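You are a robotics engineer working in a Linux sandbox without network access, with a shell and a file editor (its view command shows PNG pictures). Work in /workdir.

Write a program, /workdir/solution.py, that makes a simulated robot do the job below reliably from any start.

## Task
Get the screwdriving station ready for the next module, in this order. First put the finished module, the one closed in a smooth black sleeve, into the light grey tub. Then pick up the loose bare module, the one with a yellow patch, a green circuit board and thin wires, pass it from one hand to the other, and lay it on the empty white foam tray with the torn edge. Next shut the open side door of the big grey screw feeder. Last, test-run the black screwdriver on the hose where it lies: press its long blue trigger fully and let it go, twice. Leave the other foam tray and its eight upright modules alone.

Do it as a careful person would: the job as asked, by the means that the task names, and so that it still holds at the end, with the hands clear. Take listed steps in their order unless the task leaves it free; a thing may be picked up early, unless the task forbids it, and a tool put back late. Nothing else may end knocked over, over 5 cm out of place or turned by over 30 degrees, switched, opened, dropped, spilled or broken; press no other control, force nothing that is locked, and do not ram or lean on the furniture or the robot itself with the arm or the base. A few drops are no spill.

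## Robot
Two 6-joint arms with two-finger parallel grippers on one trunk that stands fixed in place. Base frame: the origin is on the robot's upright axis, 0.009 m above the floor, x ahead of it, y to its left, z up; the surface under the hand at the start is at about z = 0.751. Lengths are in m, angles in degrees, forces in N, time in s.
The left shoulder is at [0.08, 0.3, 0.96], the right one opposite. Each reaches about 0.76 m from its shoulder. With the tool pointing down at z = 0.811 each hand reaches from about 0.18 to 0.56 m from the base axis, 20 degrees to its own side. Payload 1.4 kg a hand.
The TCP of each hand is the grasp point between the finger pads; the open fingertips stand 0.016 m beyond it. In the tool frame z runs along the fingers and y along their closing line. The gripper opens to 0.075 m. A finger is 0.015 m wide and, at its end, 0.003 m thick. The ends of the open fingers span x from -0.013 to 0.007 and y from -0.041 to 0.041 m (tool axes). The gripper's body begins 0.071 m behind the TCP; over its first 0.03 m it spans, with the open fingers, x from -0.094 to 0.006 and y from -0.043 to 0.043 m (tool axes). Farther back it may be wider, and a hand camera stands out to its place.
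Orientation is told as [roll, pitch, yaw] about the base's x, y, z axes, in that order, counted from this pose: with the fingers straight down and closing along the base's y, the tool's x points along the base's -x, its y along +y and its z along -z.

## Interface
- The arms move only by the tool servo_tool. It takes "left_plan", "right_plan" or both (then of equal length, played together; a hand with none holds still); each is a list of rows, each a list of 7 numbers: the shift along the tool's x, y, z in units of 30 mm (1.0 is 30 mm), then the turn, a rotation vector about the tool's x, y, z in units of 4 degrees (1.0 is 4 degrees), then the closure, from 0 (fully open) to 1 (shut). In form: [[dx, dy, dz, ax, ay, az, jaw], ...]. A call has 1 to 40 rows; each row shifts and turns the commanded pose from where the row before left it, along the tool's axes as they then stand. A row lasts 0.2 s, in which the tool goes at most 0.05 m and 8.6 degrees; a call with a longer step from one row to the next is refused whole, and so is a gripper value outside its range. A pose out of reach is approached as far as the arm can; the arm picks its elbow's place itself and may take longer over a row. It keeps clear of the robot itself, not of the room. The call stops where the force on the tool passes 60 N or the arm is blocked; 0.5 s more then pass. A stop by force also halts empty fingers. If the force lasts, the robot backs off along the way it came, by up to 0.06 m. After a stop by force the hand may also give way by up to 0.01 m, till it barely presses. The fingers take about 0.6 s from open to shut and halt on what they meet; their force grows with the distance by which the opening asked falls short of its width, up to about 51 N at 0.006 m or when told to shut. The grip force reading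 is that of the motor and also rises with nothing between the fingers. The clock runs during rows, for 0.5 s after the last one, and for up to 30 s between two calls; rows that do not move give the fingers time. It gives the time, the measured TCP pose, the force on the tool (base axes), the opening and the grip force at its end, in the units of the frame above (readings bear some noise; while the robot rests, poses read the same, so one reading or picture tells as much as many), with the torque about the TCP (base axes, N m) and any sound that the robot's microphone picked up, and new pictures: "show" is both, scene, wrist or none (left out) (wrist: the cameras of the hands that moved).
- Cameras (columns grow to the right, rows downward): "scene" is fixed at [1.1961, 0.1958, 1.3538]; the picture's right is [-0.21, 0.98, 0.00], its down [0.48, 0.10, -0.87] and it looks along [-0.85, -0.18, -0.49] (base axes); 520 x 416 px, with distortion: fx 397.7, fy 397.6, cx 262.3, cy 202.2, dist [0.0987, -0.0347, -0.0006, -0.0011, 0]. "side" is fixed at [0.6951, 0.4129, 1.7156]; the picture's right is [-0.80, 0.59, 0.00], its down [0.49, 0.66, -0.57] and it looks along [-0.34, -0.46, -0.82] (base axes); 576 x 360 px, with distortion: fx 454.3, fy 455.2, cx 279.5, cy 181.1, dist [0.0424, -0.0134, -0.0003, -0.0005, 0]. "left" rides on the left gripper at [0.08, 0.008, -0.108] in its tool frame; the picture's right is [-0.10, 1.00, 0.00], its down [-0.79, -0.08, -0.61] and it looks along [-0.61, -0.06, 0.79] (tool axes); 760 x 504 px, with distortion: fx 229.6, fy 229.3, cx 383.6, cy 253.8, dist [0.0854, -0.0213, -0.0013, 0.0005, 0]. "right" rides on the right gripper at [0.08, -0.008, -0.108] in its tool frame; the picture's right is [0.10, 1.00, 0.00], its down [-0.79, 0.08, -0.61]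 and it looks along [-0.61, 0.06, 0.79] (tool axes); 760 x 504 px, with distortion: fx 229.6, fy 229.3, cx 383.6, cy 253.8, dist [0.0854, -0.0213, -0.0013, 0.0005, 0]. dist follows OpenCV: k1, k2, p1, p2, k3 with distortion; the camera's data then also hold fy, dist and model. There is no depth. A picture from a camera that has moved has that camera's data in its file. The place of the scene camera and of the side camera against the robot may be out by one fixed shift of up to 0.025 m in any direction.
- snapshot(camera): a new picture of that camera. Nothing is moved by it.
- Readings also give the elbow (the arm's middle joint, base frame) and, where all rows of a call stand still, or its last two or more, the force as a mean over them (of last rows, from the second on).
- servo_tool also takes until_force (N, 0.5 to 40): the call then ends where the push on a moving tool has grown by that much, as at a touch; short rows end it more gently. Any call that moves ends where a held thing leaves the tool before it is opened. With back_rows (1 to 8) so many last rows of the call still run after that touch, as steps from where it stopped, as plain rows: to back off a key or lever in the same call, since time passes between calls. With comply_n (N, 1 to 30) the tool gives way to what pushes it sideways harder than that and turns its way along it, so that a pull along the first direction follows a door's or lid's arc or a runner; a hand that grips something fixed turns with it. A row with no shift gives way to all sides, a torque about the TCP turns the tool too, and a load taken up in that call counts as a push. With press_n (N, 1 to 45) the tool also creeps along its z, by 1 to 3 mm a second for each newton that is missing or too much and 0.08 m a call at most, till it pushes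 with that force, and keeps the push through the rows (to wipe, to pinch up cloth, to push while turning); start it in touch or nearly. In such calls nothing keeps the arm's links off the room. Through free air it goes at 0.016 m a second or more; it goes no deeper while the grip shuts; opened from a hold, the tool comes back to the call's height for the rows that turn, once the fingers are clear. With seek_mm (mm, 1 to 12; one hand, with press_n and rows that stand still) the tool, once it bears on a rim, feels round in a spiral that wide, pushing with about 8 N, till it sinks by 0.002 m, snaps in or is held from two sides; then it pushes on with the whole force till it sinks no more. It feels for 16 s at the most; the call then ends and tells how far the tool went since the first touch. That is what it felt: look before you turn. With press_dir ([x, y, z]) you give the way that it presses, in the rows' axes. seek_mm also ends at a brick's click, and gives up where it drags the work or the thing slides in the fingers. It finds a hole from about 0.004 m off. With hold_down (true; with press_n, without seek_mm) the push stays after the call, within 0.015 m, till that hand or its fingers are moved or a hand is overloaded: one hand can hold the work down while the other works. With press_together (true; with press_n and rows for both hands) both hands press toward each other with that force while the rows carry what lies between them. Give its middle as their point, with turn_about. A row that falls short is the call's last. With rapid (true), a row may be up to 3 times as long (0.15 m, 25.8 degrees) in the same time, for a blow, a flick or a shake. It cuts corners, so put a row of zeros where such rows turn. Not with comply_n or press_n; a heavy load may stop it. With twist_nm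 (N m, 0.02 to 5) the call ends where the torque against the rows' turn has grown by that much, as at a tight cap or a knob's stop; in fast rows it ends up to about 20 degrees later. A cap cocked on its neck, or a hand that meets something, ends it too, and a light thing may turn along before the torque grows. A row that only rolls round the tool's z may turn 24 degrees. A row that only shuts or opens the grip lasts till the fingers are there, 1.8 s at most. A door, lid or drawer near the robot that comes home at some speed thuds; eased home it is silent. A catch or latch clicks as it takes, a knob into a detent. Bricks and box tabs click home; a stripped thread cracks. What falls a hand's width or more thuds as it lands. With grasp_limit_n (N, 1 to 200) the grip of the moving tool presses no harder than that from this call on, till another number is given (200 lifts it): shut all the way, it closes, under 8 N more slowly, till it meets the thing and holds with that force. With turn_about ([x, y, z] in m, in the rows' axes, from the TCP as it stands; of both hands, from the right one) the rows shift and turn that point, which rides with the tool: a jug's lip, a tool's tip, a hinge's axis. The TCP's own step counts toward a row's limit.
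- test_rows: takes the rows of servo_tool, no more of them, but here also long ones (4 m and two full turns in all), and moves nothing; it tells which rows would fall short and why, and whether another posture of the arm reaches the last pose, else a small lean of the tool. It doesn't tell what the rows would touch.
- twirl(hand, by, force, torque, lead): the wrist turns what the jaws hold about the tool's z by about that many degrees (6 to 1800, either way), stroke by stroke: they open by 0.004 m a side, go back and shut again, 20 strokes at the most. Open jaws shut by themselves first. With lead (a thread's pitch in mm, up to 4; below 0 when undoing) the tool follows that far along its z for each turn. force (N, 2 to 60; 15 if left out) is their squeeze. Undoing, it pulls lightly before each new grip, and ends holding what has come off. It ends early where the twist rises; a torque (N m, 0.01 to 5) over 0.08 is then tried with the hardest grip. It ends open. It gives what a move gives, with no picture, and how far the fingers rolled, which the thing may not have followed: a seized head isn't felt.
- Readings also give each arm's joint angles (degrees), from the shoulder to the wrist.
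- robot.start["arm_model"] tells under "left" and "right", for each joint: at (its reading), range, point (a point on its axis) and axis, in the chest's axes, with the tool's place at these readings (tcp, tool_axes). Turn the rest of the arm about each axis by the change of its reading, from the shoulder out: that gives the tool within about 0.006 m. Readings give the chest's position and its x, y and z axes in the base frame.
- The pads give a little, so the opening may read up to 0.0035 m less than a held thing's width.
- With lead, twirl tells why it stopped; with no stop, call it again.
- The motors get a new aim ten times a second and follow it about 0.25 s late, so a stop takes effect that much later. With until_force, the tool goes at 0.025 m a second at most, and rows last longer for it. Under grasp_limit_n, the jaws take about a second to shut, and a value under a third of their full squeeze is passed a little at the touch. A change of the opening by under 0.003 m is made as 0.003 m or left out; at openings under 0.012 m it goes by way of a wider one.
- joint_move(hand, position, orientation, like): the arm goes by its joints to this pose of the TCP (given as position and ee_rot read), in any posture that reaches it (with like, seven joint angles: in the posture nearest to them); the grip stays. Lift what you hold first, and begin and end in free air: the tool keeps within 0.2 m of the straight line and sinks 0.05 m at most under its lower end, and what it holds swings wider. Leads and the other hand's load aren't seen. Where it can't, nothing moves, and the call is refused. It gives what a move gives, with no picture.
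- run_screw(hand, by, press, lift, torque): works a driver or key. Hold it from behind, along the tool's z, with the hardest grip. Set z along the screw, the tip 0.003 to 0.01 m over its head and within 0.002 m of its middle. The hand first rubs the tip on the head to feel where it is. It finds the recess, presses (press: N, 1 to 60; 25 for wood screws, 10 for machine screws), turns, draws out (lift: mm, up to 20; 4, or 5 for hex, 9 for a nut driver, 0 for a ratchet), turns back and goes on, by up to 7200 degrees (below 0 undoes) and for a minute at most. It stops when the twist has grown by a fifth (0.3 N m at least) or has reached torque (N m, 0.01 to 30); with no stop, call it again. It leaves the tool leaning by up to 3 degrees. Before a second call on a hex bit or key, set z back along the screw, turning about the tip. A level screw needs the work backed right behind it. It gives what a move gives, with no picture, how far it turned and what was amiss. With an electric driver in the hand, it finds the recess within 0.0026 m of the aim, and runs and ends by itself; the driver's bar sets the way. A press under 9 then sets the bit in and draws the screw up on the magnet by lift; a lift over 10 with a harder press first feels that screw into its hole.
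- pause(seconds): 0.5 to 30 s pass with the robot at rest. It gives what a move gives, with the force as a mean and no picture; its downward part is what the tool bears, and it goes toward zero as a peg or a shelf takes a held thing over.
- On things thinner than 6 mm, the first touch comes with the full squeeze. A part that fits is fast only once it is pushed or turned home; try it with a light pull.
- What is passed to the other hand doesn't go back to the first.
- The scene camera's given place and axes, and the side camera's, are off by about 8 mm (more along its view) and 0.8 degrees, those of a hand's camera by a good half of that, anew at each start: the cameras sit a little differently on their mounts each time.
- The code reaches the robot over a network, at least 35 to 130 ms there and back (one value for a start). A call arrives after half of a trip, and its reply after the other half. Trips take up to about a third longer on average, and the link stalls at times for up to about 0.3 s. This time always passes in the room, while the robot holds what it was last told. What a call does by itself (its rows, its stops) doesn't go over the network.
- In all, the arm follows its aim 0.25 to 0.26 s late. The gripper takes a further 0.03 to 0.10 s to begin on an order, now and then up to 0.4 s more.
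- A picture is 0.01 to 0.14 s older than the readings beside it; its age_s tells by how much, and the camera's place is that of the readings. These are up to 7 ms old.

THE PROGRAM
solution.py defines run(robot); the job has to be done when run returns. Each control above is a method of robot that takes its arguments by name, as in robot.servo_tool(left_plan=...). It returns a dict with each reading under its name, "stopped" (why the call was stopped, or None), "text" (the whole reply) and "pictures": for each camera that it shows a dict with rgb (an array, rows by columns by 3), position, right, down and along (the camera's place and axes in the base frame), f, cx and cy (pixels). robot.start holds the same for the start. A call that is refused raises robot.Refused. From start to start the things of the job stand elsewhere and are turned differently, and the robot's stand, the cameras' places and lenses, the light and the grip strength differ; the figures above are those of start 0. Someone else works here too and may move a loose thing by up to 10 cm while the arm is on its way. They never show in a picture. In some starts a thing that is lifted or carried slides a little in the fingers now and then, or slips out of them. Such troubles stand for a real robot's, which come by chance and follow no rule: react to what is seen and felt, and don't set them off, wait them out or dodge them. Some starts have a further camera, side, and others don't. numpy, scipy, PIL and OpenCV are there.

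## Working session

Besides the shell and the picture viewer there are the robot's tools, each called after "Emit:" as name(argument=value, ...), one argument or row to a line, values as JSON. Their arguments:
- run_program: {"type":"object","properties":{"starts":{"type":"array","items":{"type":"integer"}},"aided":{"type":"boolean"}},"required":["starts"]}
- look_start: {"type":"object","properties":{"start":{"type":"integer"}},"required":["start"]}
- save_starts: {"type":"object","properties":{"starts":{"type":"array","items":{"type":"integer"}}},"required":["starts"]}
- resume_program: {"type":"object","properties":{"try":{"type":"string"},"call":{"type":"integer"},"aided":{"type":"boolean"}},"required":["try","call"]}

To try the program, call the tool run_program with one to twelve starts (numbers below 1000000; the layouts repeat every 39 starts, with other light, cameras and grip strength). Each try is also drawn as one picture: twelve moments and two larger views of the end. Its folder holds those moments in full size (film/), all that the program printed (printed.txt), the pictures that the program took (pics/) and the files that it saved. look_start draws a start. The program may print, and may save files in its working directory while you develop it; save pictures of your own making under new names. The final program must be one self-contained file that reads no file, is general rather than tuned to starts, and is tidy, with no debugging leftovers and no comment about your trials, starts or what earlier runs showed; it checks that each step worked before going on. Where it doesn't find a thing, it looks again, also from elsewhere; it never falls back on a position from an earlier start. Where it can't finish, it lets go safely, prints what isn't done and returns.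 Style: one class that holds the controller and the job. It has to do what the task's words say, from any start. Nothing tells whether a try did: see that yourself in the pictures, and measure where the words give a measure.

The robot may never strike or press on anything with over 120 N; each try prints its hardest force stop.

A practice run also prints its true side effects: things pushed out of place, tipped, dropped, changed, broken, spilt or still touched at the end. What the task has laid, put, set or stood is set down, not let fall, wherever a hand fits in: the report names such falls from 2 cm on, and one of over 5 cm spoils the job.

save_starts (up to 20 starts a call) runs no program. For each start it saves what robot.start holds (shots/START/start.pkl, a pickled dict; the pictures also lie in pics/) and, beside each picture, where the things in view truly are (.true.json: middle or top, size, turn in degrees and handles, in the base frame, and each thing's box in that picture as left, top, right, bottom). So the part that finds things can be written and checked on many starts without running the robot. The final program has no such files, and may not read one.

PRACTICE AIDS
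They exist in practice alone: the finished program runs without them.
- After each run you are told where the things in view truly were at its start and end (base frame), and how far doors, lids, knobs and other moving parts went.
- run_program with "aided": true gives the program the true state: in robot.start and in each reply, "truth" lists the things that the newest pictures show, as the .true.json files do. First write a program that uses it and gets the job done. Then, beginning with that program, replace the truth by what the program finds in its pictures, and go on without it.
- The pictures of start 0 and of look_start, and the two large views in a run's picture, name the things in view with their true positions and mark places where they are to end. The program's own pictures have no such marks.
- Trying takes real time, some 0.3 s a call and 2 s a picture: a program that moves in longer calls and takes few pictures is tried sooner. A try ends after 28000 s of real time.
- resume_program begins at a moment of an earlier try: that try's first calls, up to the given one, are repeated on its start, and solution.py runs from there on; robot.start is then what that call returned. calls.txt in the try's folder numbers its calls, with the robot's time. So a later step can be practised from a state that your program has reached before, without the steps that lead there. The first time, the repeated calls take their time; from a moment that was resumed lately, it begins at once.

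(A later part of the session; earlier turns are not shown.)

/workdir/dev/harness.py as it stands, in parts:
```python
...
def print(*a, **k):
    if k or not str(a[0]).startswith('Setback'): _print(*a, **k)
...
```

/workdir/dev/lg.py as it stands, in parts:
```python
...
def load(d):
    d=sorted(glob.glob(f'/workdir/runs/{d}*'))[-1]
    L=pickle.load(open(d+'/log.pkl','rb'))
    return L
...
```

Emit:
run_program(
  starts=[922400,764932,965504,232128,804458,153065,864948],
)

```text
start 922400: the program ran to its end; ended at 333 s after 176 calls; force stops 0; side effects: none; picture: runs/045_start922400/film.png
truly, at the start (base frame, m): sleeved module middle [0.451, 0.128, 0.777], turned -22.0 degrees; pass tub middle [0.445, 0.386, 0.786], turned -31.0 degrees; electronics module middle [0.488, 0.237, 0.777], turned 32.0 degrees; torn foam tray middle [0.668, 0.49, 0.775], turned -5.0 degrees; separator door middle [0.726, 0.227, 0.982], turned to 44.6 degrees (shut 0.0, open 110.0); screwdriver trigger middle [0.621, 0.055, 0.811], turned to -0.0 degrees (shut 0.0, open 3.0); round sticker middle [0.458, 0.49, 0.769], turned 18.0 degrees; auto-feed screwdriver middle [0.622, 0.121, 0.79], turned -102.0 degrees; clear screw tube middle [0.666, 0.096, 0.831]; screwdriver direction switch middle [0.605, -0.004, 0.808], slid to -0.004 (shut -0.004, open 0.004); manual feed button middle [0.829, 0.269, 0.826], slid to -0.0 (shut 0.0, open 0.002); change bit button middle [0.827, 0.268, 0.8], slid to -0.0 (shut 0.0, open 0.002)
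truly, at the end (base frame, m): sleeved module middle [0.442, 0.384, 0.781], turned 60.0 degrees; pass tub middle [0.445, 0.386, 0.786], turned -31.0 degrees; electronics module middle [0.666, 0.502, 0.791], turned 21.0 degrees; torn foam tray middle [0.668, 0.49, 0.775], turned -5.0 degrees; separator door middle [0.745, 0.183, 0.982], turned to -0.0 degrees (shut 0.0, open 110.0); screwdriver trigger middle [0.621, 0.055, 0.811], turned to -0.0 degrees (shut 0.0, open 3.0); round sticker middle [0.458, 0.49, 0.769], turned 18.0 degrees; module holder middle [0.089, 0.847, 0.784], turned -49.0 degrees
truly, parts that move: separator door turns from 0 (shut) to 110 (open) degrees: 44.6 at the start, -0 to 44.6 on the way, -0 at the end; screwdriver trigger turns from 0 (shut) to 3 (open) degrees: -0 at the start, -0 to 3.4 on the way, -0 at the end; screwdriver direction switch slides from -4 (shut) to 4 (open) mm: -4 at the start, -4 to -4 on the way, -4 at the end; manual feed button slides from 0 (shut) to 2 (open) mm: -0 at the start, -0 to -0 on the way, -0 at the end; change bit button slides from 0 (shut) to 2 (open) mm: -0 at the start, -0 to -0 on the way, -0 at the end; vibration dial turns from -110 (shut) to 110 (open) degrees: 0 at the start, 0 to 0 on the way, -0 at the end; hopper lid turns from 0 (shut) to 108 (open) degrees: -0 at the start, -0 to -0 on the way, -0 at the end; feeder power switch turns from -24 (shut) to 24 (open) degrees: 24 at the start, 24 to 24 on the way, 24 at the end
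The job is done.

start 764932: the program ran to its end; ended at 300 s after 145 calls; force stops 0; side effects: none; picture: runs/045_start764932/film.png
truly, at the start (base frame, m): sleeved module middle [0.35, -0.199, 0.762], turned -64.0 degrees; pass tub middle [0.472, -0.097, 0.769], turned 161.0 degrees; electronics module middle [0.344, -0.075, 0.762], turned 161.0 degrees; torn foam tray middle [0.631, -0.158, 0.76], turned -98.0 degrees; separator door middle [0.616, -0.315, 0.967], turned to 40.0 degrees (shut 0.0, open 110.0); screwdriver trigger middle [0.427, -0.367, 0.796], turned to -0.0 degrees (shut 0.0, open 3.0); auto-feed screwdriver middle [0.471, -0.319, 0.775], turned -144.0 degrees; clear screw tube middle [0.488, -0.367, 0.816]; screwdriver direction switch middle [0.375, -0.4, 0.793], slid to -0.004 (shut -0.004, open 0.004); screwdriver hose bundle middle [0.495, -0.484, 0.761]; vibration dial middle [0.591, -0.423, 1.061], turned to 0.0 degrees (shut -110.0, open 110.0); feeder power switch middle [0.56, -0.492, 1.068], turned to 24.0 degrees (shut -24.0, open 24.0); screw feeder middle [0.693, -0.476, 0.903], turned -177.0 degrees; round sticker middle [0.599, 0.064, 0.753], turned -24.0 degrees; manual feed button middle [0.724, -0.349, 0.811], slid to -0.0 (shut 0.0, open 0.002); counter reset button middle [0.629, -0.484, 1.055], slid to -0.0 (shut 0.0, open 0.002)
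truly, at the end (base frame, m): sleeved module middle [0.471, -0.099, 0.765], turned 70.0 degrees; pass tub middle [0.472, -0.097, 0.769], turned 161.0 degrees; electronics module middle [0.643, -0.148, 0.776], turned 10.0 degrees; torn foam tray middle [0.631, -0.158, 0.76], turned -98.0 degrees; separator door middle [0.604, -0.356, 0.967], turned to 0.0 degrees (shut 0.0, open 110.0); screwdriver trigger middle [0.427, -0.368, 0.796], turned to -0.0 degrees (shut 0.0, open 3.0); screwdriver direction switch middle [0.375, -0.4, 0.793], slid to -0.004 (shut -0.004, open 0.004); clear screw tube middle [0.488, -0.367, 0.816]; auto-feed screwdriver middle [0.471, -0.319, 0.775], turned -144.0 degrees; screwdriver hose bundle middle [0.495, -0.484, 0.761]; feeder power switch middle [0.56, -0.492, 1.068], turned to 24.0 degrees (shut -24.0, open 24.0); vibration dial middle [0.591, -0.423, 1.061], turned to -0.0 degrees (shut -110.0, open 110.0); counter reset button middle [0.629, -0.484, 1.055], slid to -0.0 (shut 0.0, open 0.002)
truly, parts that move: separator door turns from 0 (shut) to 110 (open) degrees: 40 at the start, 0 to 40 on the way, 0 at the end; screwdriver trigger turns from 0 (shut) to 3 (open) degrees: -0 at the start, -0 to 3.4 on the way, -0 at the end; screwdriver direction switch slides from -4 (shut) to 4 (open) mm: -4 at the start, -4 to -4 on the way, -4 at the end; vibration dial turns from -110 (shut) to 110 (open) degrees: 0 at the start, 0 to 0 on the way, -0 at the end; feeder power switch turns from -24 (shut) to 24 (open) degrees: 24 at the start, 24 to 24 on the way, 24 at the end; manual feed button slides from 0 (shut) to 2 (open) mm: -0 at the start, -0 to -0 on the way, -0 at the end; counter reset button slides from 0 (shut) to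 2 (open) mm: -0 at the start, -0 to -0 on the way, -0 at the end; change bit button slides from 0 (shut) to 2 (open) mm: -0 at the start, -0 to -0 on the way, -0 at the end
The job is done.

start 965504: the program ran to its end; ended at 289 s after 146 calls; force stops 0; side effects: none; picture: runs/045_start965504/film.png
truly, at the start (base frame, m): sleeved module middle [0.415, -0.139, 0.772], turned -64.0 degrees; pass tub middle [0.506, 0.115, 0.78], turned 101.0 degrees; electronics module middle [0.297, 0.008, 0.772], turned 117.0 degrees; torn foam tray middle [0.697, -0.099, 0.77], turned -98.0 degrees; separator door middle [0.685, -0.252, 0.977], turned to 45.0 degrees (shut 0.0, open 110.0); screwdriver trigger middle [0.492, -0.308, 0.806], turned to -0.0 degrees (shut 0.0, open 3.0); screwdriver direction switch middle [0.44, -0.341, 0.803], slid to -0.004 (shut -0.004, open 0.004); auto-feed screwdriver middle [0.537, -0.26, 0.785], turned -144.0 degrees; clear screw tube middle [0.554, -0.308, 0.826]; screwdriver hose bundle middle [0.556, -0.432, 0.771]; vibration dial middle [0.657, -0.364, 1.072], turned to 0.0 degrees (shut -110.0, open 110.0); feeder power switch middle [0.626, -0.433, 1.078], turned to 24.0 degrees (shut -24.0, open 24.0); round sticker middle [0.665, 0.123, 0.764], turned -24.0 degrees; tape strip middle [0.614, 0.062, 0.764], turned -95.0 degrees; screw feeder middle [0.758, -0.418, 0.913], turned -178.0 degrees; counter reset button middle [0.694, -0.425, 1.065], slid to -0.0 (shut 0.0, open 0.002)
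truly, at the end (base frame, m): sleeved module middle [0.5, 0.115, 0.775], turned 10.0 degrees; pass tub middle [0.506, 0.115, 0.78], turned 101.0 degrees; electronics module middle [0.706, -0.088, 0.786], turned 12.0 degrees; torn foam tray middle [0.697, -0.099, 0.77], turned -98.0 degrees; separator door middle [0.67, -0.298, 0.977], turned to 0.0 degrees (shut 0.0, open 110.0); screwdriver trigger middle [0.492, -0.308, 0.806], turned to -0.0 degrees (shut 0.0, open 3.0); screwdriver direction switch middle [0.44, -0.341, 0.803], slid to -0.004 (shut -0.004, open 0.004); screwdriver hose bundle middle [0.556, -0.432, 0.771]; clear screw tube middle [0.554, -0.308, 0.826]; auto-feed screwdriver middle [0.537, -0.26, 0.785], turned -144.0 degrees; feeder power switch middle [0.626, -0.433, 1.078], turned to 24.0 degrees (shut -24.0, open 24.0)
truly, parts that move: separator door turns from 0 (shut) to 110 (open) degrees: 45 at the start, 0 to 45 on the way, 0 at the end; screwdriver trigger turns from 0 (shut) to 3 (open) degrees: -0 at the start, -0 to 3.4 on the way, -0 at the end; screwdriver direction switch slides from -4 (shut) to 4 (open) mm: -4 at the start, -4 to -4 on the way, -4 at the end; vibration dial turns from -110 (shut) to 110 (open) degrees: 0 at the start, 0 to 0 on the way, -0 at the end; feeder power switch turns from -24 (shut) to 24 (open) degrees: 24 at the start, 24 to 24 on the way, 24 at the end; counter reset button slides from 0 (shut) to 2 (open) mm: -0 at the start, -0 to -0 on the way, -0 at the end; manual feed button slides from 0 (shut) to 2 (open) mm: -0 at the start, -0 to -0 on the way, -0 at the end; change bit button slides from 0 (shut) to 2 (open) mm: -0 at the start, -0 to -0 on the way, -0 at the end
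The job is done.

start 232128: the program ran to its end; ended at 325 s after 167 calls; force stops 0; side effects: none; picture: runs/045_start232128/film.png
truly, at the start (base frame, m): sleeved module middle [0.335, -0.041, 0.759], turned -65.0 degrees; pass tub middle [0.429, 0.191, 0.769], turned -103.0 degrees; electronics module middle [0.298, 0.088, 0.759], turned 80.0 degrees; torn foam tray middle [0.722, 0.014, 0.758], turned 85.0 degrees; separator door middle [0.6, -0.159, 0.965], turned to 40.0 degrees (shut 0.0, open 110.0); screwdriver trigger middle [0.41, -0.209, 0.793], turned to -0.0 degrees (shut 0.0, open 3.0); screwdriver hose bundle middle [0.455, -0.317, 0.758]; clear screw tube middle [0.472, -0.21, 0.813]; auto-feed screwdriver middle [0.455, -0.162, 0.772], turned -145.0 degrees; tape strip middle [0.535, 0.16, 0.751], turned -95.0 degrees; round sticker middle [0.586, 0.221, 0.751], turned -25.0 degrees; feeder power switch middle [0.543, -0.335, 1.065], turned to 24.0 degrees (shut -24.0, open 24.0); vibration dial middle [0.574, -0.267, 1.059], turned to 0.0 degrees (shut -110.0, open 110.0); counter reset button middle [0.612, -0.327, 1.052], slid to -0.0 (shut 0.0, open 0.002); screw feeder middle [0.676, -0.32, 0.901], turned -178.0 degrees; manual feed button middle [0.708, -0.193, 0.809], slid to -0.0 (shut 0.0, open 0.002)
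truly, at the end (base frame, m): sleeved module middle [0.429, 0.188, 0.763], turned -9.0 degrees; pass tub middle [0.429, 0.191, 0.769], turned -103.0 degrees; electronics module middle [0.714, 0.021, 0.781], turned -26.0 degrees; torn foam tray middle [0.722, 0.014, 0.758], turned 85.0 degrees; separator door middle [0.588, -0.2, 0.965], turned to -0.0 degrees (shut 0.0, open 110.0); screwdriver trigger middle [0.41, -0.209, 0.793], turned to -0.0 degrees (shut 0.0, open 3.0); screwdriver direction switch middle [0.358, -0.241, 0.79], slid to -0.004 (shut -0.004, open 0.004); screwdriver hose bundle middle [0.455, -0.317, 0.758]; feeder power switch middle [0.543, -0.335, 1.065], turned to 24.0 degrees (shut -24.0, open 24.0); clear screw tube middle [0.472, -0.21, 0.814]; auto-feed screwdriver middle [0.455, -0.162, 0.772], turned -145.0 degrees; vibration dial middle [0.574, -0.267, 1.059], turned to 0.0 degrees (shut -110.0, open 110.0); counter reset button middle [0.612, -0.327, 1.052], slid to -0.0 (shut 0.0, open 0.002)
truly, parts that move: separator door turns from 0 (shut) to 110 (open) degrees: 40 at the start, -0 to 40 on the way, -0 at the end; screwdriver trigger turns from 0 (shut) to 3 (open) degrees: -0 at the start, -0 to 3.4 on the way, -0 at the end; feeder power switch turns from -24 (shut) to 24 (open) degrees: 24 at the start, 24 to 24 on the way, 24 at the end; vibration dial turns from -110 (shut) to 110 (open) degrees: 0 at the start, 0 to 0 on the way, 0 at the end; counter reset button slides from 0 (shut) to 2 (open) mm: -0 at the start, -0 to -0 on the way, -0 at the end; manual feed button slides from 0 (shut) to 2 (open) mm: -0 at the start, -0 to -0 on the way, -0 at the end; screwdriver direction switch slides from -4 (shut) to 4 (open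) mm: -4 at the start, -4 to -4 on the way, -4 at the end; change bit button slides from 0 (shut) to 2 (open) mm: -0 at the start, -0 to -0 on the way, -0 at the end
The job is done.

start 804458: the program ran to its end; ended at 346 s after 184 calls; force stops 0; side effects: none; picture: runs/045_start804458/film.png
truly, at the start (base frame, m): sleeved module middle [0.394, -0.175, 0.77], turned -60.0 degrees; pass tub middle [0.559, 0.185, 0.779], turned 3.0 degrees; electronics module middle [0.333, 0.064, 0.771], turned 2.0 degrees; torn foam tray middle [0.656, -0.048, 0.769], turned -10.0 degrees; separator door middle [0.668, -0.272, 0.976], turned to 40.0 degrees (shut 0.0, open 110.0); screwdriver trigger middle [0.483, -0.338, 0.805], turned to -0.0 degrees (shut 0.0, open 3.0); screwdriver direction switch middle [0.434, -0.374, 0.802], slid to -0.004 (shut -0.004, open 0.004); auto-feed screwdriver middle [0.524, -0.287, 0.784], turned -140.0 degrees; clear screw tube middle [0.544, -0.333, 0.825]; screwdriver hose bundle middle [0.556, -0.449, 0.769]; round sticker middle [0.624, 0.105, 0.762], turned -20.0 degrees; vibration dial middle [0.651, -0.382, 1.07], turned to 0.0 degrees (shut -110.0, open 110.0); feeder power switch middle [0.625, -0.452, 1.077], turned to 24.0 degrees (shut -24.0, open 24.0); tape strip middle [0.577, 0.041, 0.762], turned -91.0 degrees; screw feeder middle [0.757, -0.427, 0.912], turned -173.0 degrees; module holder middle [0.554, 0.613, 0.778], turned -87.0 degrees
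truly, at the end (base frame, m): sleeved module middle [0.559, 0.186, 0.774], turned -80.0 degrees; pass tub middle [0.559, 0.185, 0.779], turned 3.0 degrees; electronics module middle [0.656, -0.03, 0.785], turned 44.0 degrees; torn foam tray middle [0.656, -0.048, 0.769], turned -10.0 degrees; separator door middle [0.659, -0.314, 0.976], turned to 0.0 degrees (shut 0.0, open 110.0); screwdriver trigger middle [0.483, -0.338, 0.805], turned to -0.0 degrees (shut 0.0, open 3.0); screwdriver direction switch middle [0.434, -0.374, 0.802], slid to -0.004 (shut -0.004, open 0.004); clear screw tube middle [0.544, -0.333, 0.825]; auto-feed screwdriver middle [0.524, -0.287, 0.784], turned -140.0 degrees; screwdriver hose bundle middle [0.556, -0.449, 0.769]; module holder middle [0.554, 0.613, 0.778], turned -87.0 degrees; feeder power switch middle [0.625, -0.452, 1.077], turned to 24.0 degrees (shut -24.0, open 24.0)
truly, parts that move: separator door turns from 0 (shut) to 110 (open) degrees: 40 at the start, 0 to 40 on the way, 0 at the end; screwdriver trigger turns from 0 (shut) to 3 (open) degrees: -0 at the start, -0 to 3.4 on the way, -0 at the end; screwdriver direction switch slides from -4 (shut) to 4 (open) mm: -4 at the start, -4 to -4 on the way, -4 at the end; vibration dial turns from -110 (shut) to 110 (open) degrees: 0 at the start, 0 to 0 on the way, -0 at the end; feeder power switch turns from -24 (shut) to 24 (open) degrees: 24 at the start, 24 to 24 on the way, 24 at the end; counter reset button slides from 0 (shut) to 2 (open) mm: -0 at the start, -0 to -0 on the way, -0 at the end; manual feed button slides from 0 (shut) to 2 (open) mm: -0 at the start, -0 to -0 on the way, -0 at the end; change bit button slides from 0 (shut) to 2 (open) mm: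 -0 at the start, -0 to -0 on the way, -0 at the end
Setback: the bare module is not where it was.
The job is done.

start 153065: the program ran to its end; ended at 310 s after 160 calls; force stops 0; side effects: none; picture: runs/045_start153065/film.png
truly, at the start (base frame, m): sleeved module middle [0.506, -0.057, 0.766], turned -20.0 degrees; pass tub middle [0.491, 0.076, 0.774], turned -55.0 degrees; electronics module middle [0.378, -0.037, 0.766], turned -9.0 degrees; torn foam tray middle [0.68, 0.282, 0.764], turned -41.0 degrees; separator door middle [0.779, 0.036, 0.971], turned to 33.0 degrees (shut 0.0, open 110.0); screwdriver trigger middle [0.677, -0.126, 0.8], turned to -0.0 degrees (shut 0.0, open 3.0); round sticker middle [0.503, 0.305, 0.758], turned 20.0 degrees; tape strip middle [0.508, 0.226, 0.758], turned -51.0 degrees; screwdriver direction switch middle [0.662, -0.185, 0.797], slid to -0.004 (shut -0.004, open 0.004); auto-feed screwdriver middle [0.676, -0.06, 0.779], turned -100.0 degrees; clear screw tube middle [0.721, -0.083, 0.82]; reject tub middle [0.368, 0.701, 0.774], turned -46.0 degrees; screwdriver hose bundle middle [0.799, -0.168, 0.765]
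truly, at the end (base frame, m): sleeved module middle [0.49, 0.075, 0.77], turned 29.0 degrees; pass tub middle [0.491, 0.076, 0.774], turned -55.0 degrees; electronics module middle [0.691, 0.296, 0.78], turned -6.0 degrees; torn foam tray middle [0.68, 0.282, 0.764], turned -41.0 degrees; separator door middle [0.798, 0.005, 0.971], turned to 0.0 degrees (shut 0.0, open 110.0); screwdriver trigger middle [0.677, -0.126, 0.8], turned to -0.0 degrees (shut 0.0, open 3.0); module holder middle [0.125, 0.652, 0.772], turned -47.0 degrees; reject tub middle [0.368, 0.701, 0.774], turned -46.0 degrees; round sticker middle [0.503, 0.305, 0.758], turned 20.0 degrees; module tester middle [0.219, 0.86, 0.799], turned -50.0 degrees; tape strip middle [0.508, 0.226, 0.758], turned -51.0 degrees
truly, parts that move: separator door turns from 0 (shut) to 110 (open) degrees: 33 at the start, 0 to 33 on the way, 0 at the end; screwdriver trigger turns from 0 (shut) to 3 (open) degrees: -0 at the start, -0 to 3.4 on the way, -0 at the end; screwdriver direction switch slides from -4 (shut) to 4 (open) mm: -4 at the start, -4 to -4 on the way, -4 at the end; tester power switch turns from -24 (shut) to 24 (open) degrees: -24 at the start, -24 to -24 on the way, -24 at the end; manual feed button slides from 0 (shut) to 2 (open) mm: -0 at the start, -0 to -0 on the way, -0 at the end; change bit button slides from 0 (shut) to 2 (open) mm: -0 at the start, -0 to -0 on the way, -0 at the end; vibration dial turns from -110 (shut) to 110 (open) degrees: 0 at the start, 0 to 0 on the way, -0 at the end; hopper lid turns from 0 (shut) to 108 (open) degrees: -0 at the start, -0 to -0 on the way, -0 at the end
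The job is done.

start 864948: the program ran to its end; ended at 282 s after 137 calls; force stops 0; side effects: none; picture: runs/045_start864948/film.png
truly, at the start (base frame, m): sleeved module middle [0.437, -0.017, 0.767], turned -61.0 degrees; pass tub middle [0.479, 0.243, 0.777], turned 100.0 degrees; electronics module middle [0.32, 0.088, 0.768], turned -147.0 degrees; torn foam tray middle [0.675, 0.124, 0.766], turned -58.0 degrees; separator door middle [0.705, -0.126, 0.973], turned to 33.0 degrees (shut 0.0, open 110.0); screwdriver trigger middle [0.522, -0.181, 0.801], turned to -0.0 degrees (shut 0.0, open 3.0); screwdriver direction switch middle [0.472, -0.216, 0.799], slid to -0.004 (shut -0.004, open 0.004); screwdriver hose bundle middle [0.597, -0.294, 0.766]; clear screw tube middle [0.583, -0.178, 0.822]; auto-feed screwdriver middle [0.564, -0.131, 0.781], turned -141.0 degrees; tape strip middle [0.624, 0.196, 0.759], turned -92.0 degrees; round sticker middle [0.672, 0.259, 0.759], turned -21.0 degrees; feeder power switch middle [0.661, -0.298, 1.074], turned to 24.0 degrees (shut -24.0, open 24.0); vibration dial middle [0.689, -0.228, 1.067], turned to 0.0 degrees (shut -110.0, open 110.0); counter reset button middle [0.73, -0.287, 1.06], slid to -0.0 (shut 0.0, open 0.002); screw feeder middle [0.793, -0.276, 0.909], turned -175.0 degrees
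truly, at the end (base frame, m): sleeved module middle [0.479, 0.244, 0.772], turned 11.0 degrees; pass tub middle [0.479, 0.243, 0.777], turned 100.0 degrees; electronics module middle [0.686, 0.136, 0.782], turned -1.0 degrees; torn foam tray middle [0.675, 0.124, 0.766], turned -58.0 degrees; separator door middle [0.699, -0.161, 0.973], turned to -0.0 degrees (shut 0.0, open 110.0); screwdriver trigger middle [0.522, -0.181, 0.801], turned to -0.0 degrees (shut 0.0, open 3.0); screwdriver direction switch middle [0.472, -0.216, 0.799], slid to -0.004 (shut -0.004, open 0.004)
truly, parts that move: separator door turns from 0 (shut) to 110 (open) degrees: 33 at the start, -0 to 33 on the way, -0 at the end; screwdriver trigger turns from 0 (shut) to 3 (open) degrees: -0 at the start, -0 to 3.4 on the way, -0 at the end; screwdriver direction switch slides from -4 (shut) to 4 (open) mm: -4 at the start, -4 to -4 on the way, -4 at the end; feeder power switch turns from -24 (shut) to 24 (open) degrees: 24 at the start, 24 to 24 on the way, 24 at the end; vibration dial turns from -110 (shut) to 110 (open) degrees: 0 at the start, 0 to 0 on the way, 0 at the end; counter reset button slides from 0 (shut) to 2 (open) mm: -0 at the start, -0 to -0 on the way, -0 at the end; manual feed button slides from 0 (shut) to 2 (open) mm: -0 at the start, -0 to -0 on the way, -0 at the end; change bit button slides from 0 (shut) to 2 (open) mm: -0 at the start, -0 to -0 on the way, -0 at the end
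The job is done.
```

```bash
cd /workdir; cp solution.py dev/bak/solution_39tries.py; ls runs/045_start232128/pics | grep png | tr '\n' ' '; echo; sed -n 85,135p runs/045_start232128/calls.txt | tr '\n' ';'; echo; cat runs/045_start232128/pics/$(ls runs/045_start232128/pics | grep json | tail -1)
```

```text
000_left.png 000_right.png 000_scene.png 000_side.png 007_right.png 009_right.png 012_right.png 014_right.png 016_right.png 019_right.png 021_right.png 025_left.png 027_left.png 029_left.png 032_left.png 034_left.png 037_left.png 039_left.png 045_right.png 049_left.png 052_left.png 066_left.png 072_left.png 075_left.png 079_right.png 098_right.png 101_right.png 103_right.png 116_right.png 119_left.png 121_left.png 123_left.png 134_left.png 140_left.png 142_left.png 144_left.png 146_left.png 157_left.png 159_left.png 163_right.png 
85 169.7 s servo_tool;86 170.6 s servo_tool;87 171.6 s servo_tool;88 172.5 s servo_tool;89 173.5 s servo_tool;90 176.0 s servo_tool;91 177.1 s servo_tool;92 178.9 s servo_tool;93 185.3 s servo_tool;94 185.4 s snapshot;95 188.8 s servo_tool;96 188.8 s snapshot;97 191.2 s servo_tool;98 191.2 s snapshot;99 195.5 s servo_tool;100 195.5 s snapshot;101 198.2 s servo_tool;102 199.1 s servo_tool;103 201.5 s servo_tool;104 202.6 s servo_tool;105 204.0 s servo_tool;106 206.3 s servo_tool;107 213.2 s servo_tool;108 218.0 s servo_tool;109 218.1 s snapshot;110 220.6 s servo_tool;111 221.9 s servo_tool;112 223.5 s servo_tool;113 227.7 s servo_tool;114 227.7 s snapshot;115 229.8 s servo_tool;116 229.8 s snapshot;117 235.8 s servo_tool;118 235.8 s snapshot;119 237.7 s servo_tool;120 237.8 s snapshot;121 242.8 s servo_tool;122 245.4 s servo_tool;123 248.9 s servo_tool;124 250.1 s servo_tool;125 251.2 s servo_tool;126 252.4 s servo_tool;127 254.6 s servo_tool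;128 257.7 s servo_tool;129 257.7 s snapshot;130 260.0 s servo_tool;131 260.0 s snapshot;132 268.5 s servo_tool;133 273.7 s servo_tool;134 273.8 s snapshot;135 277.8 s servo_tool;
{"position": [0.436, -0.2612, 0.9607], "right": [-0.9829, -0.1606, -0.0903], "down": [-0.1812, 0.7558, 0.6292], "along": [-0.0329, 0.6348, -0.772], "f": 229.6, "cx": 383.6, "cy": 253.8, "fy": 229.3, "dist": [0.0854, -0.0213, -0.0013, 0.0005, 0], "model": "radial", "age_s": 0.128}
```

```bash
cd /workdir && cat > dev/endv.py <<'E'
import sys, json, glob, numpy as np, cv2
d=sys.argv[1]; p=np.array(eval(sys.argv[2])); names=sys.argv[3:]
tiles=[]
for n in names:
    c=json.load(open(f'{d}/pics/{n}.json')); im=cv2.imread(f'{d}/pics/{n}.png')
    q=p-np.array(c['position']); z=q@c['along']
    u=c['cx']+c['f']*(q@c['right'])/z; v=c['cy']+c['f']*(q@c['down'])/z
    r=max(40,c['f']*0.085/z)
    M=np.array([[200/r,0,200-u*200/r],[0,200/r,200-v*200/r]])
    t=cv2.warpAffine(im,M,(400,400),flags=cv2.INTER_CUBIC)
    cv2.putText(t,n,(5,18),0,0.55,(0,0,255),1); tiles.append(t)
while len(tiles)%3: tiles.append(np.zeros_like(tiles[0]))
cv2.imwrite('/workdir/v/endv.png',np.vstack([np.hstack(tiles[i:i+3]) for i in range(0,len(tiles),3)]))
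E
python3 dev/endv.py runs/045_start232128 "(0.714,0.021,0.781)" 116_right 119_left 121_left 123_left 134_left 140_left 142_left 144_left 146_left
```

```text
(no output)
```

View /workdir/v/endv.png

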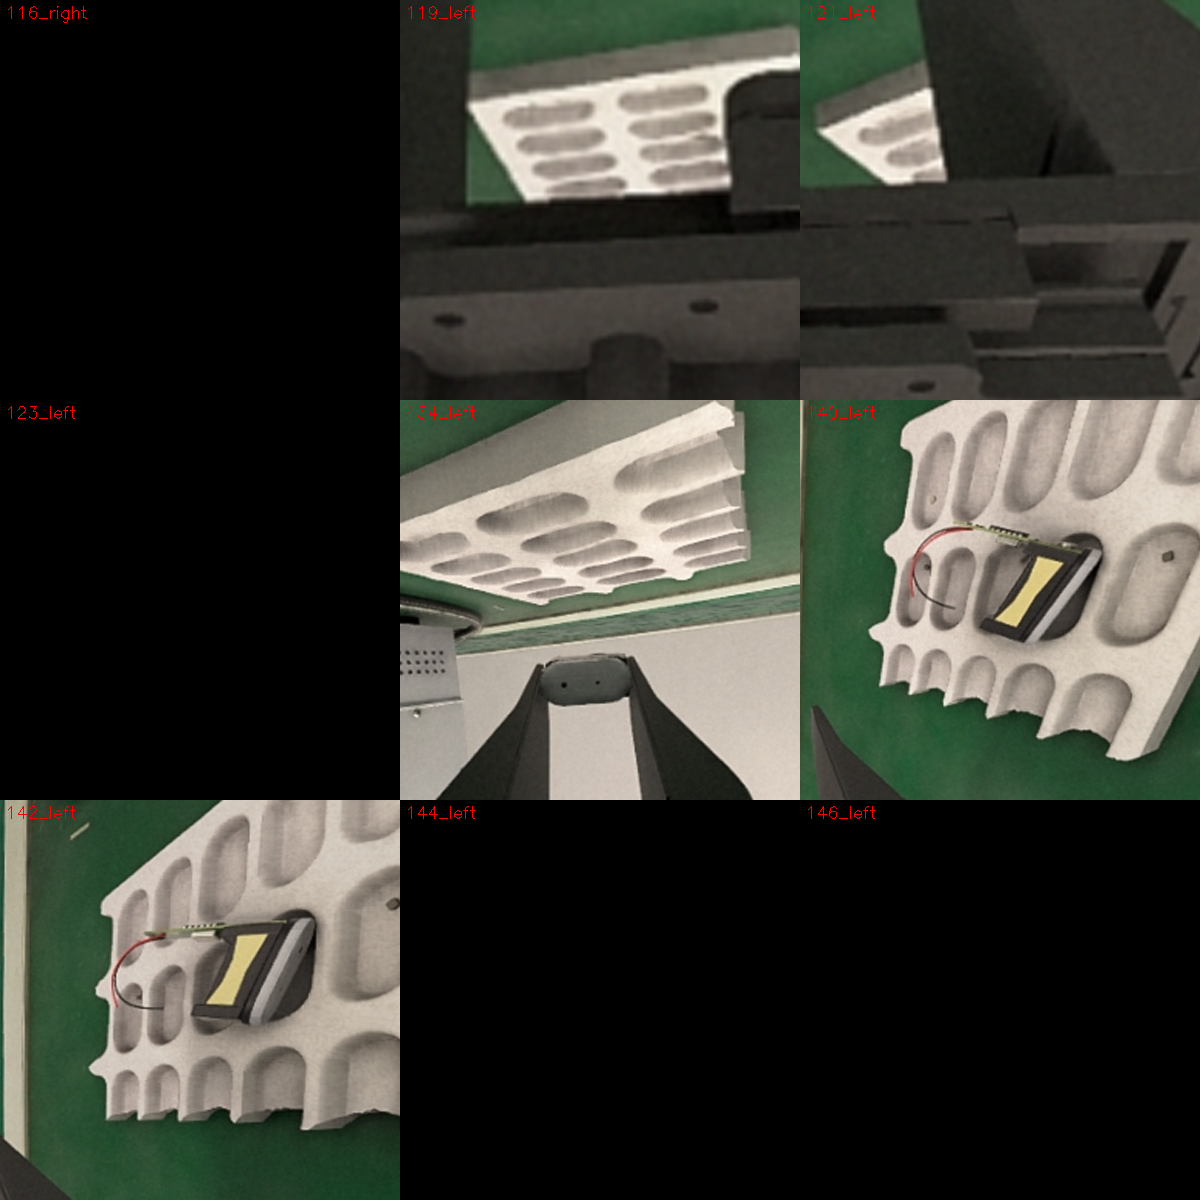

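```bash
cd /workdir && python3 - <<'E'
import json, numpy as np, cv2
d='runs/045_start232128'; p=np.array((0.714,0.021,0.781)); tiles=[]
for n in ('140_left','142_left'):
    c=json.load(open(f'{d}/pics/{n}.json')); im=cv2.imread(f'{d}/pics/{n}.png')
    q=p-np.array(c['position']); z=q@c['along']
    u=c['cx']+c['f']*(q@c['right'])/z; v=c['cy']+c['f']*(q@c['down'])/z
    r=max(40,c['f']*0.085/z); 
    u0,v0=int(u+0.08*r-0.6*r),int(v-0.1*r-0.6*r); w=int(1.2*r); s=640/w
    t=cv2.resize(im[v0:v0+w,u0:u0+w],(640,640),interpolation=cv2.INTER_CUBIC); tiles.append(t)
    print(n,c['position'],c['along'],u0,v0,w,s)
cv2.imwrite('v/endv.png',np.hstack(tiles))
E
sed -n 1335,1374p solution.py; grep -n '"tray"' solution.py
```

```text
140_left [0.6215, 0.0245, 0.9505] [0.8063, 0.3831, -0.4506] 476 66 156 4.102564102564102
142_left [0.5983, 0.081, 0.938] [0.9649, 0.0227, -0.2616] 503 73 154 4.1558441558441555
    def plan_drop(self, hand, hold, spots, costs, holder=None, giver=None):
        """The cost of laying a module face up on the best of these spots, and the tool's pose.

        On the bench, one that can't be turned so far at once is stood on its cap, within easy
        reach. If a giver is named, the module must lie so that this hand can take it to give it.
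        """
        tools = frame(axes=aim(*combinations(HEADINGS, np.radians(np.r_[-30:45:10, 44:61:4]))))
        ups = np.arccos((tools @ hold.carried)[:, 2, :3].clip(-1, 1))
        lean = ups[:, 2] if holder else np.minimum(ups[:, 2], 2 * ups[:, 0])
        pose, spot = combinations(np.flatnonzero(lean < 0.5), range(len(spots)))
        if not len(pose):
            return np.inf, None
        tools, floor = tools[pose], FLOORS[holder].height if holder else 0
        outline = moved(tools, np.vstack([moved(hold.carried, corners(hold.name)), APEX]))
        tools[:, :2, 3] = spots[spot] - outline.mean(1)[:, :2]
        tools[:, 2, 3] = self.bench + floor + 0.001 - outline[..., 2].min(1)
        stops, touch = [(hand, tools), (hand, raised(tools, HOVER - floor))], ["bench", hold.name]
        lying = tools @ hold.carried
        yaws, reach = bearing(lying[:, :3, 0]), norm(spots[spot] - self.arms[hand].base[:2])
        costs = costs[spot] + 4 * lean[pose] + (lying[:, 2, 2] < 0.5) * (6 + 20 * abs(reach - 0.32))
        if holder == "tray":
            # Laid square to the tray, the module's head could tip into a slot.
            costs += 1.5 * np.cos(2 * (yaws - bearing(self.things[holder][:3, 0]))) ** 12
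            touch.append(holder)
        if giver:
            giving = self.giving_holds(np.eye(4))[0]
            taking = frame(lying[:, :3, 3], turn(2, yaws)) @ inverse(giving.carried)
            taking = np.where(lying[:, 2:3, 2:3] < 0.5, tools, taking)
            stops += [(giver, taking), (giver, raised(taking))]
        cost, best = self.cheapest(costs, stops, hold.width + 0.014, touch)
        return cost, tools[best]

    def plan_delivery(self, hand, hold):
        """Plans to lay a module where it belongs, as near the middle as may be."""
        holder = HOLDERS[hold.name]
        offsets = np.stack(combinations(*[np.arange(-4, 5) * 0.01] * 2, [0]), -1)
        offsets = offsets[norm(offsets) < FLOORS[holder].leeway]
        spots = moved(self.things[holder], offsets)[:, :2]
        return self.plan_drop(hand, hold, spots, (norm(offsets) / 0.02) ** 2, holder)

234:    "tray": SimpleNamespace(
265:HOLDERS = {"sleeved module": "tub", "bare module": "tray"}
267:          "tray": SimpleNamespace(height=0.014, half=np.array([0.054, 0.054]), leeway=0.033)}
1331:        touch = ("bench", "low clutter", "tray", hold.name)
1355:        if holder == "tray":
1634:        for name in ("tray", "tub", "bare module", "sleeved module"):
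```

View /workdir/v/endv.png

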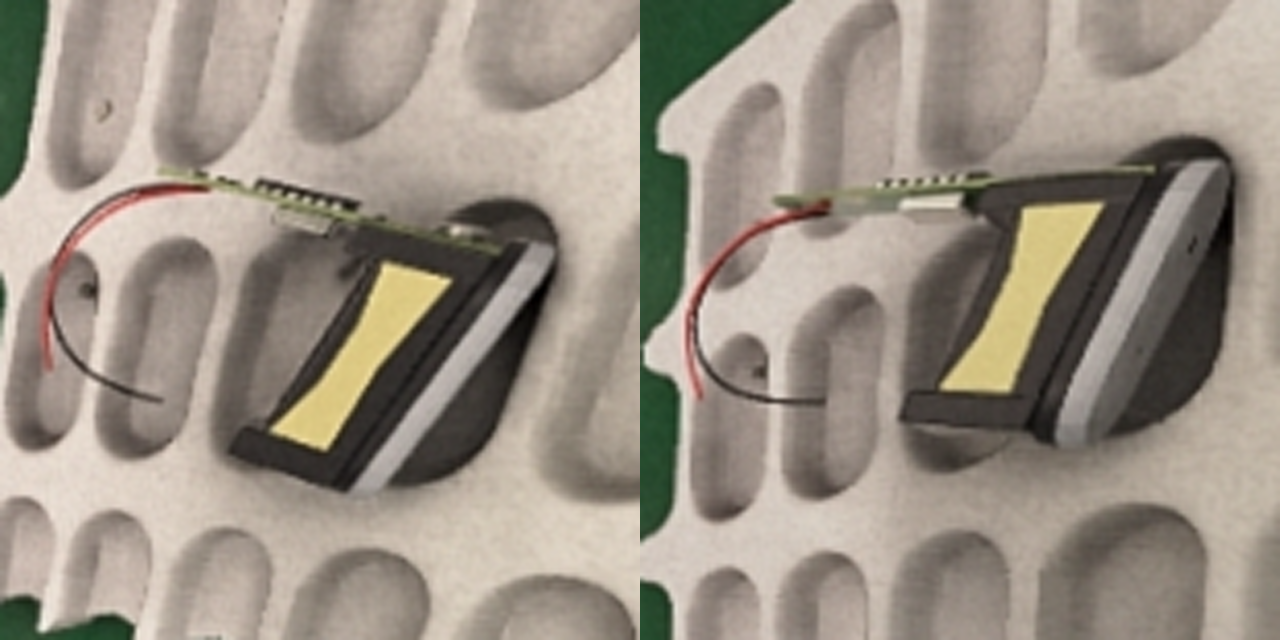

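```bash
cd /workdir && python3 - <<'E'
import json, numpy as np, cv2
from scipy.optimize import least_squares
from scipy.spatial.transform import Rotation as R
d='runs/045_start232128'
X=np.array([(-14,-11.5,17),(-23,-11.5,17),(-23,13,17),(-14,13,17),(20,-15.5,15),(-25,-15.5,15),(-10,16.5,17)])/1000
obs={'140_left':(476,66,4.1026,[(384,264),(452,280),(326,451),(270,432),(160,171),(502,250),(229,450)]),
     '142_left':(503,73,4.1558,[(1023-640,207),(1105-640,203),(1012-640,392),(938-640,389),(776-640,199),(1155-640,168),(900-640,418)])}
def res(x):
    out=[]
    for k,(n,(u0,v0,s,px)) in enumerate(obs.items()):
        c=json.load(open(f'{d}/pics/{n}.json')); A=np.array([c['right'],c['down'],c['along']])
        P=(R.from_rotvec(x[:3]).apply(X)+x[3+3*k:6+3*k]-c['position'])@A.T
        uv=cv2.projectPoints(P,np.zeros(3),np.zeros(3),np.array([[c['f'],0,c['cx']],[0,c['fy'],c['cy']],[0,0,1]]),np.array(c['dist']))[0][:,0]
        out.append((uv-(np.array(px)/s+(u0-.5,v0-.5))).ravel())
    return np.concatenate(out)
r=least_squares(res,[0,0,-0.45,.714,.021,.773,.714,.021,.773])
M=R.from_rotvec(r.x[:3]); print(np.abs(r.fun).mean(), np.degrees(np.arccos(M.as_matrix()[2,2])), M.as_euler('xyz',degrees=True), r.x[3:])
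E
sed -n 226,268p solution.py; sed -n 1133,1160p solution.py; sed -n 1455,1487p solution.py
```

```text
0.6771896097288851 23.90627744654062 [  3.80212527 -23.61953649 -19.59557687] [0.7324265  0.01375186 0.77066587 0.72996362 0.00792926 0.7736211 ]
        boxes=[((-31, -17, -8.7), (-10, 17.5, 8.7)), ((-10, -17, -7.5), (20, -13, 7))],
        mark=("solid", (-21, 0, 4), 14), ring=(44, 0.8), enough=0.55),
    "tub": SimpleNamespace(
        parts=[skin("light", (-63, -46, 35), (63, 46, 35), "Z", (20, 20, 0), steps=18, least=0.6),
               skin("light", (-60, -43, 0), (60, 43, 35), "xXyY", (18, 18, 0), 0.5)],
        boxes=[((-66, -48, 0), (66, -37, 37)), ((-66, 37, 0), (66, 48, 37)),
               ((-66, -48, 0), (-52, 48, 37)), ((52, -48, 0), (66, 48, 37))],
        mark=("light", (0, 0, 30), 55), ring=(80, 2.5), enough=0.7),
    "tray": SimpleNamespace(
        parts=[skin("light", (-66, -69, 0), (66, 69, 14), "xXyYZ", steps=14, least=0.6),
               skin("slotted", (-50, -50, 14), (50, 50, 14), "Z", steps=9, least=0)],
        boxes=[((-70, -70, 0), (70, 70, 14))],
        mark=("light", (0, 0, 14), 70), ring=None, enough=0.98),
    "screwdriver": SimpleNamespace(
        parts=[skin("blue", (-32.5, -6, 44), (32.5, 6, 44), "Z", weight=8, steps=18, least=0.2),
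               skin("dark", (-80, -18, 3), (66, 18, 39), "yY", (0, 18, 18), least=0.1),
               skin("solid", (90, -16, 5), (140, 16, 37), "yYZ", (0, 16, 16), 1.5),
               skin("light", (-90, -23, 0), (-83, 23, 38), "xZ", weight=0.5),
               skin("light", (-66, -4, 41), (-54, 4, 41), "Z", weight=3, steps=4),
               skin("light", (70, -12, 40), (87, 30, 40), "Z", weight=2)],
        boxes=[((-95, -26, 0), (40, 30, 44)), ((20, -24, 0), (208, 56, 46)),
               ((-20, -45, 0), (30, -25, 72)), ((30, -58, 0), (190, -25, 92))],
        mark=("blue", (0, 0, 44), 20), ring=None, enough=0.85),
    "feeder": SimpleNamespace(
        parts=[skin("yellow", (3, -113, 117), (3, -31, 163), "x", weight=3, steps=12, least=0.3),
               skin("navy", (174, 0, 237), (302, 0, 285), "Y", weight=2, steps=20),
               skin("solid", (3, -228, 20), (318, 0, 70), "xY", steps=16, least=0.3),
               skin("not yellow", (3, -125, 117), (3, -113, 163), "x", weight=3),
               skin("not yellow", (3, -31, 117), (3, -19, 163), "x", weight=3),
               skin("not navy", (162, 0, 237), (174, 0, 285), "Y", weight=2),
               skin("not navy", (302, 0, 237), (314, 0, 285), "Y", weight=2),
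               skin("not navy", (174, 0, 227), (302, 0, 237), "Y", weight=2, steps=12),
               skin("not navy", (174, 0, 285), (302, 0, 295), "Y", weight=2, steps=12)],
        boxes=[((-5, -241, 0), (350, 3, 305)), ((10, -230, 300), (350, -30, 335))],
        mark=("yellow", (0, -75, 138), 35), ring=None, enough=0.85),
}

# Where each module belongs, and there the floor's height, half its size, and how far from its
# middle a module may be laid.
HOLDERS = {"sleeved module": "tub", "bare module": "tray"}
FLOORS = {"tub": SimpleNamespace(height=0.004, half=np.array([0.044, 0.026]), leeway=0.011),
          "tray": SimpleNamespace(height=0.014, half=np.array([0.054, 0.054]), leeway=0.033)}

    def find_in_holder(self, name):
        """Searches for a module where it belongs: an evenly dark or a yellow spot on the light
        floor. Tells whether it is there."""
        holder, floor = self.things[HOLDERS[name]], FLOORS[HOLDERS[name]]
        axes = [np.arange(-half, half, PITCH) for half in floor.half]
        points = moved(holder, np.dstack(np.meshgrid(*axes, [floor.height + 0.011])))
        total, weights = np.zeros(points.shape[:2] + (2,), np.float32), 0.02
        for view in self.close_views(name, points.reshape(-1, 3)):
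            pixels = project(view, points)
            rgb = sample(cv2.GaussianBlur(view.rgb, (0, 0), 0.7), pixels) + 6.0
            tones = np.log(np.dstack([1 / rgb.mean(2), rgb[..., :2].mean(2) / rgb[..., 2]]))
            solid = sample(self.evidence(view, "solid"), pixels) > 0
            if solid.any():
                total[solid] += tones[solid] - np.median(tones[solid], 0)
            weights = weights + sample(view.free, pixels)
        dark = cv2.erode(total[..., 0] / weights, np.ones((6, 6)), borderValue=0)
        yellow = cv2.erode(total[..., 1] / weights, np.ones((3, 3)), borderValue=0)
        signs = np.maximum(dark / 0.38, yellow / 0.095)
        if signs.max() > 1:
            spot = points.reshape(-1, 3)[signs.argmax()]
            self.note(name, raised(self.resting_poses(name, spot, np.eye(3))[0], floor.height))
        return signs.max() > 1

    def is_in_holder(self, name):
        """Tells whether a module was last seen where it belongs."""
        spot = moved(inverse(self.things[HOLDERS[name]]), [self.mark(name)])[0]
        return (abs(spot[:2]) <= FLOORS[HOLDERS[name]].half).all()

    def lay_down(self, hand, plan, holder=None):
        """Carries the load to a planned pose, on the bench or in a holder, and lets it go."""
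        (cost, tool), load = plan, self.arms[hand].load
        require(cost < np.inf, f"the {hand} hand can't lay the {load.name} down")
        height = HOVER - (FLOORS[holder].height if holder else 0)
        self.travel(hand, raised(tool, height))
        self.check_load(hand)
        if holder:
            correction = self.confirm(hand, holder) @ tool - tool
            tool = frame(correction[:3, 3]) @ tool
        self.settle(hand, raised(tool, height), 0.004)
        self.slide(hand, tool, 0.04)
        self.settle(hand, tool, 0.003)
        self.check_load(hand)
        require(self.tool(hand)[2, 3] < tool[2, 3] + 0.012, f"the {load.name} didn't come down")
        self.set_fingers(hand, self.width(hand) + 0.014)
        self.unload(hand)
        self.slide(hand, raised(self.tool(hand), height))

    def lay_aside(self, hand, giver=None):
        load = self.arms[hand].load
        self.lay_down(hand, self.plan_drop(hand, load, *self.free_spots(load.name), giver=giver))

    def deliver(self, hand):
        """Lays the load where it belongs, or on the bench if this hand can't get there."""
        load = self.arms[hand].load
        self.locate(HOLDERS[load.name])
        plan = self.plan_delivery(hand, load)
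        if plan[0] < np.inf:
            self.lay_down(hand, plan, HOLDERS[load.name])
        else:
            self.lay_aside(hand)
```

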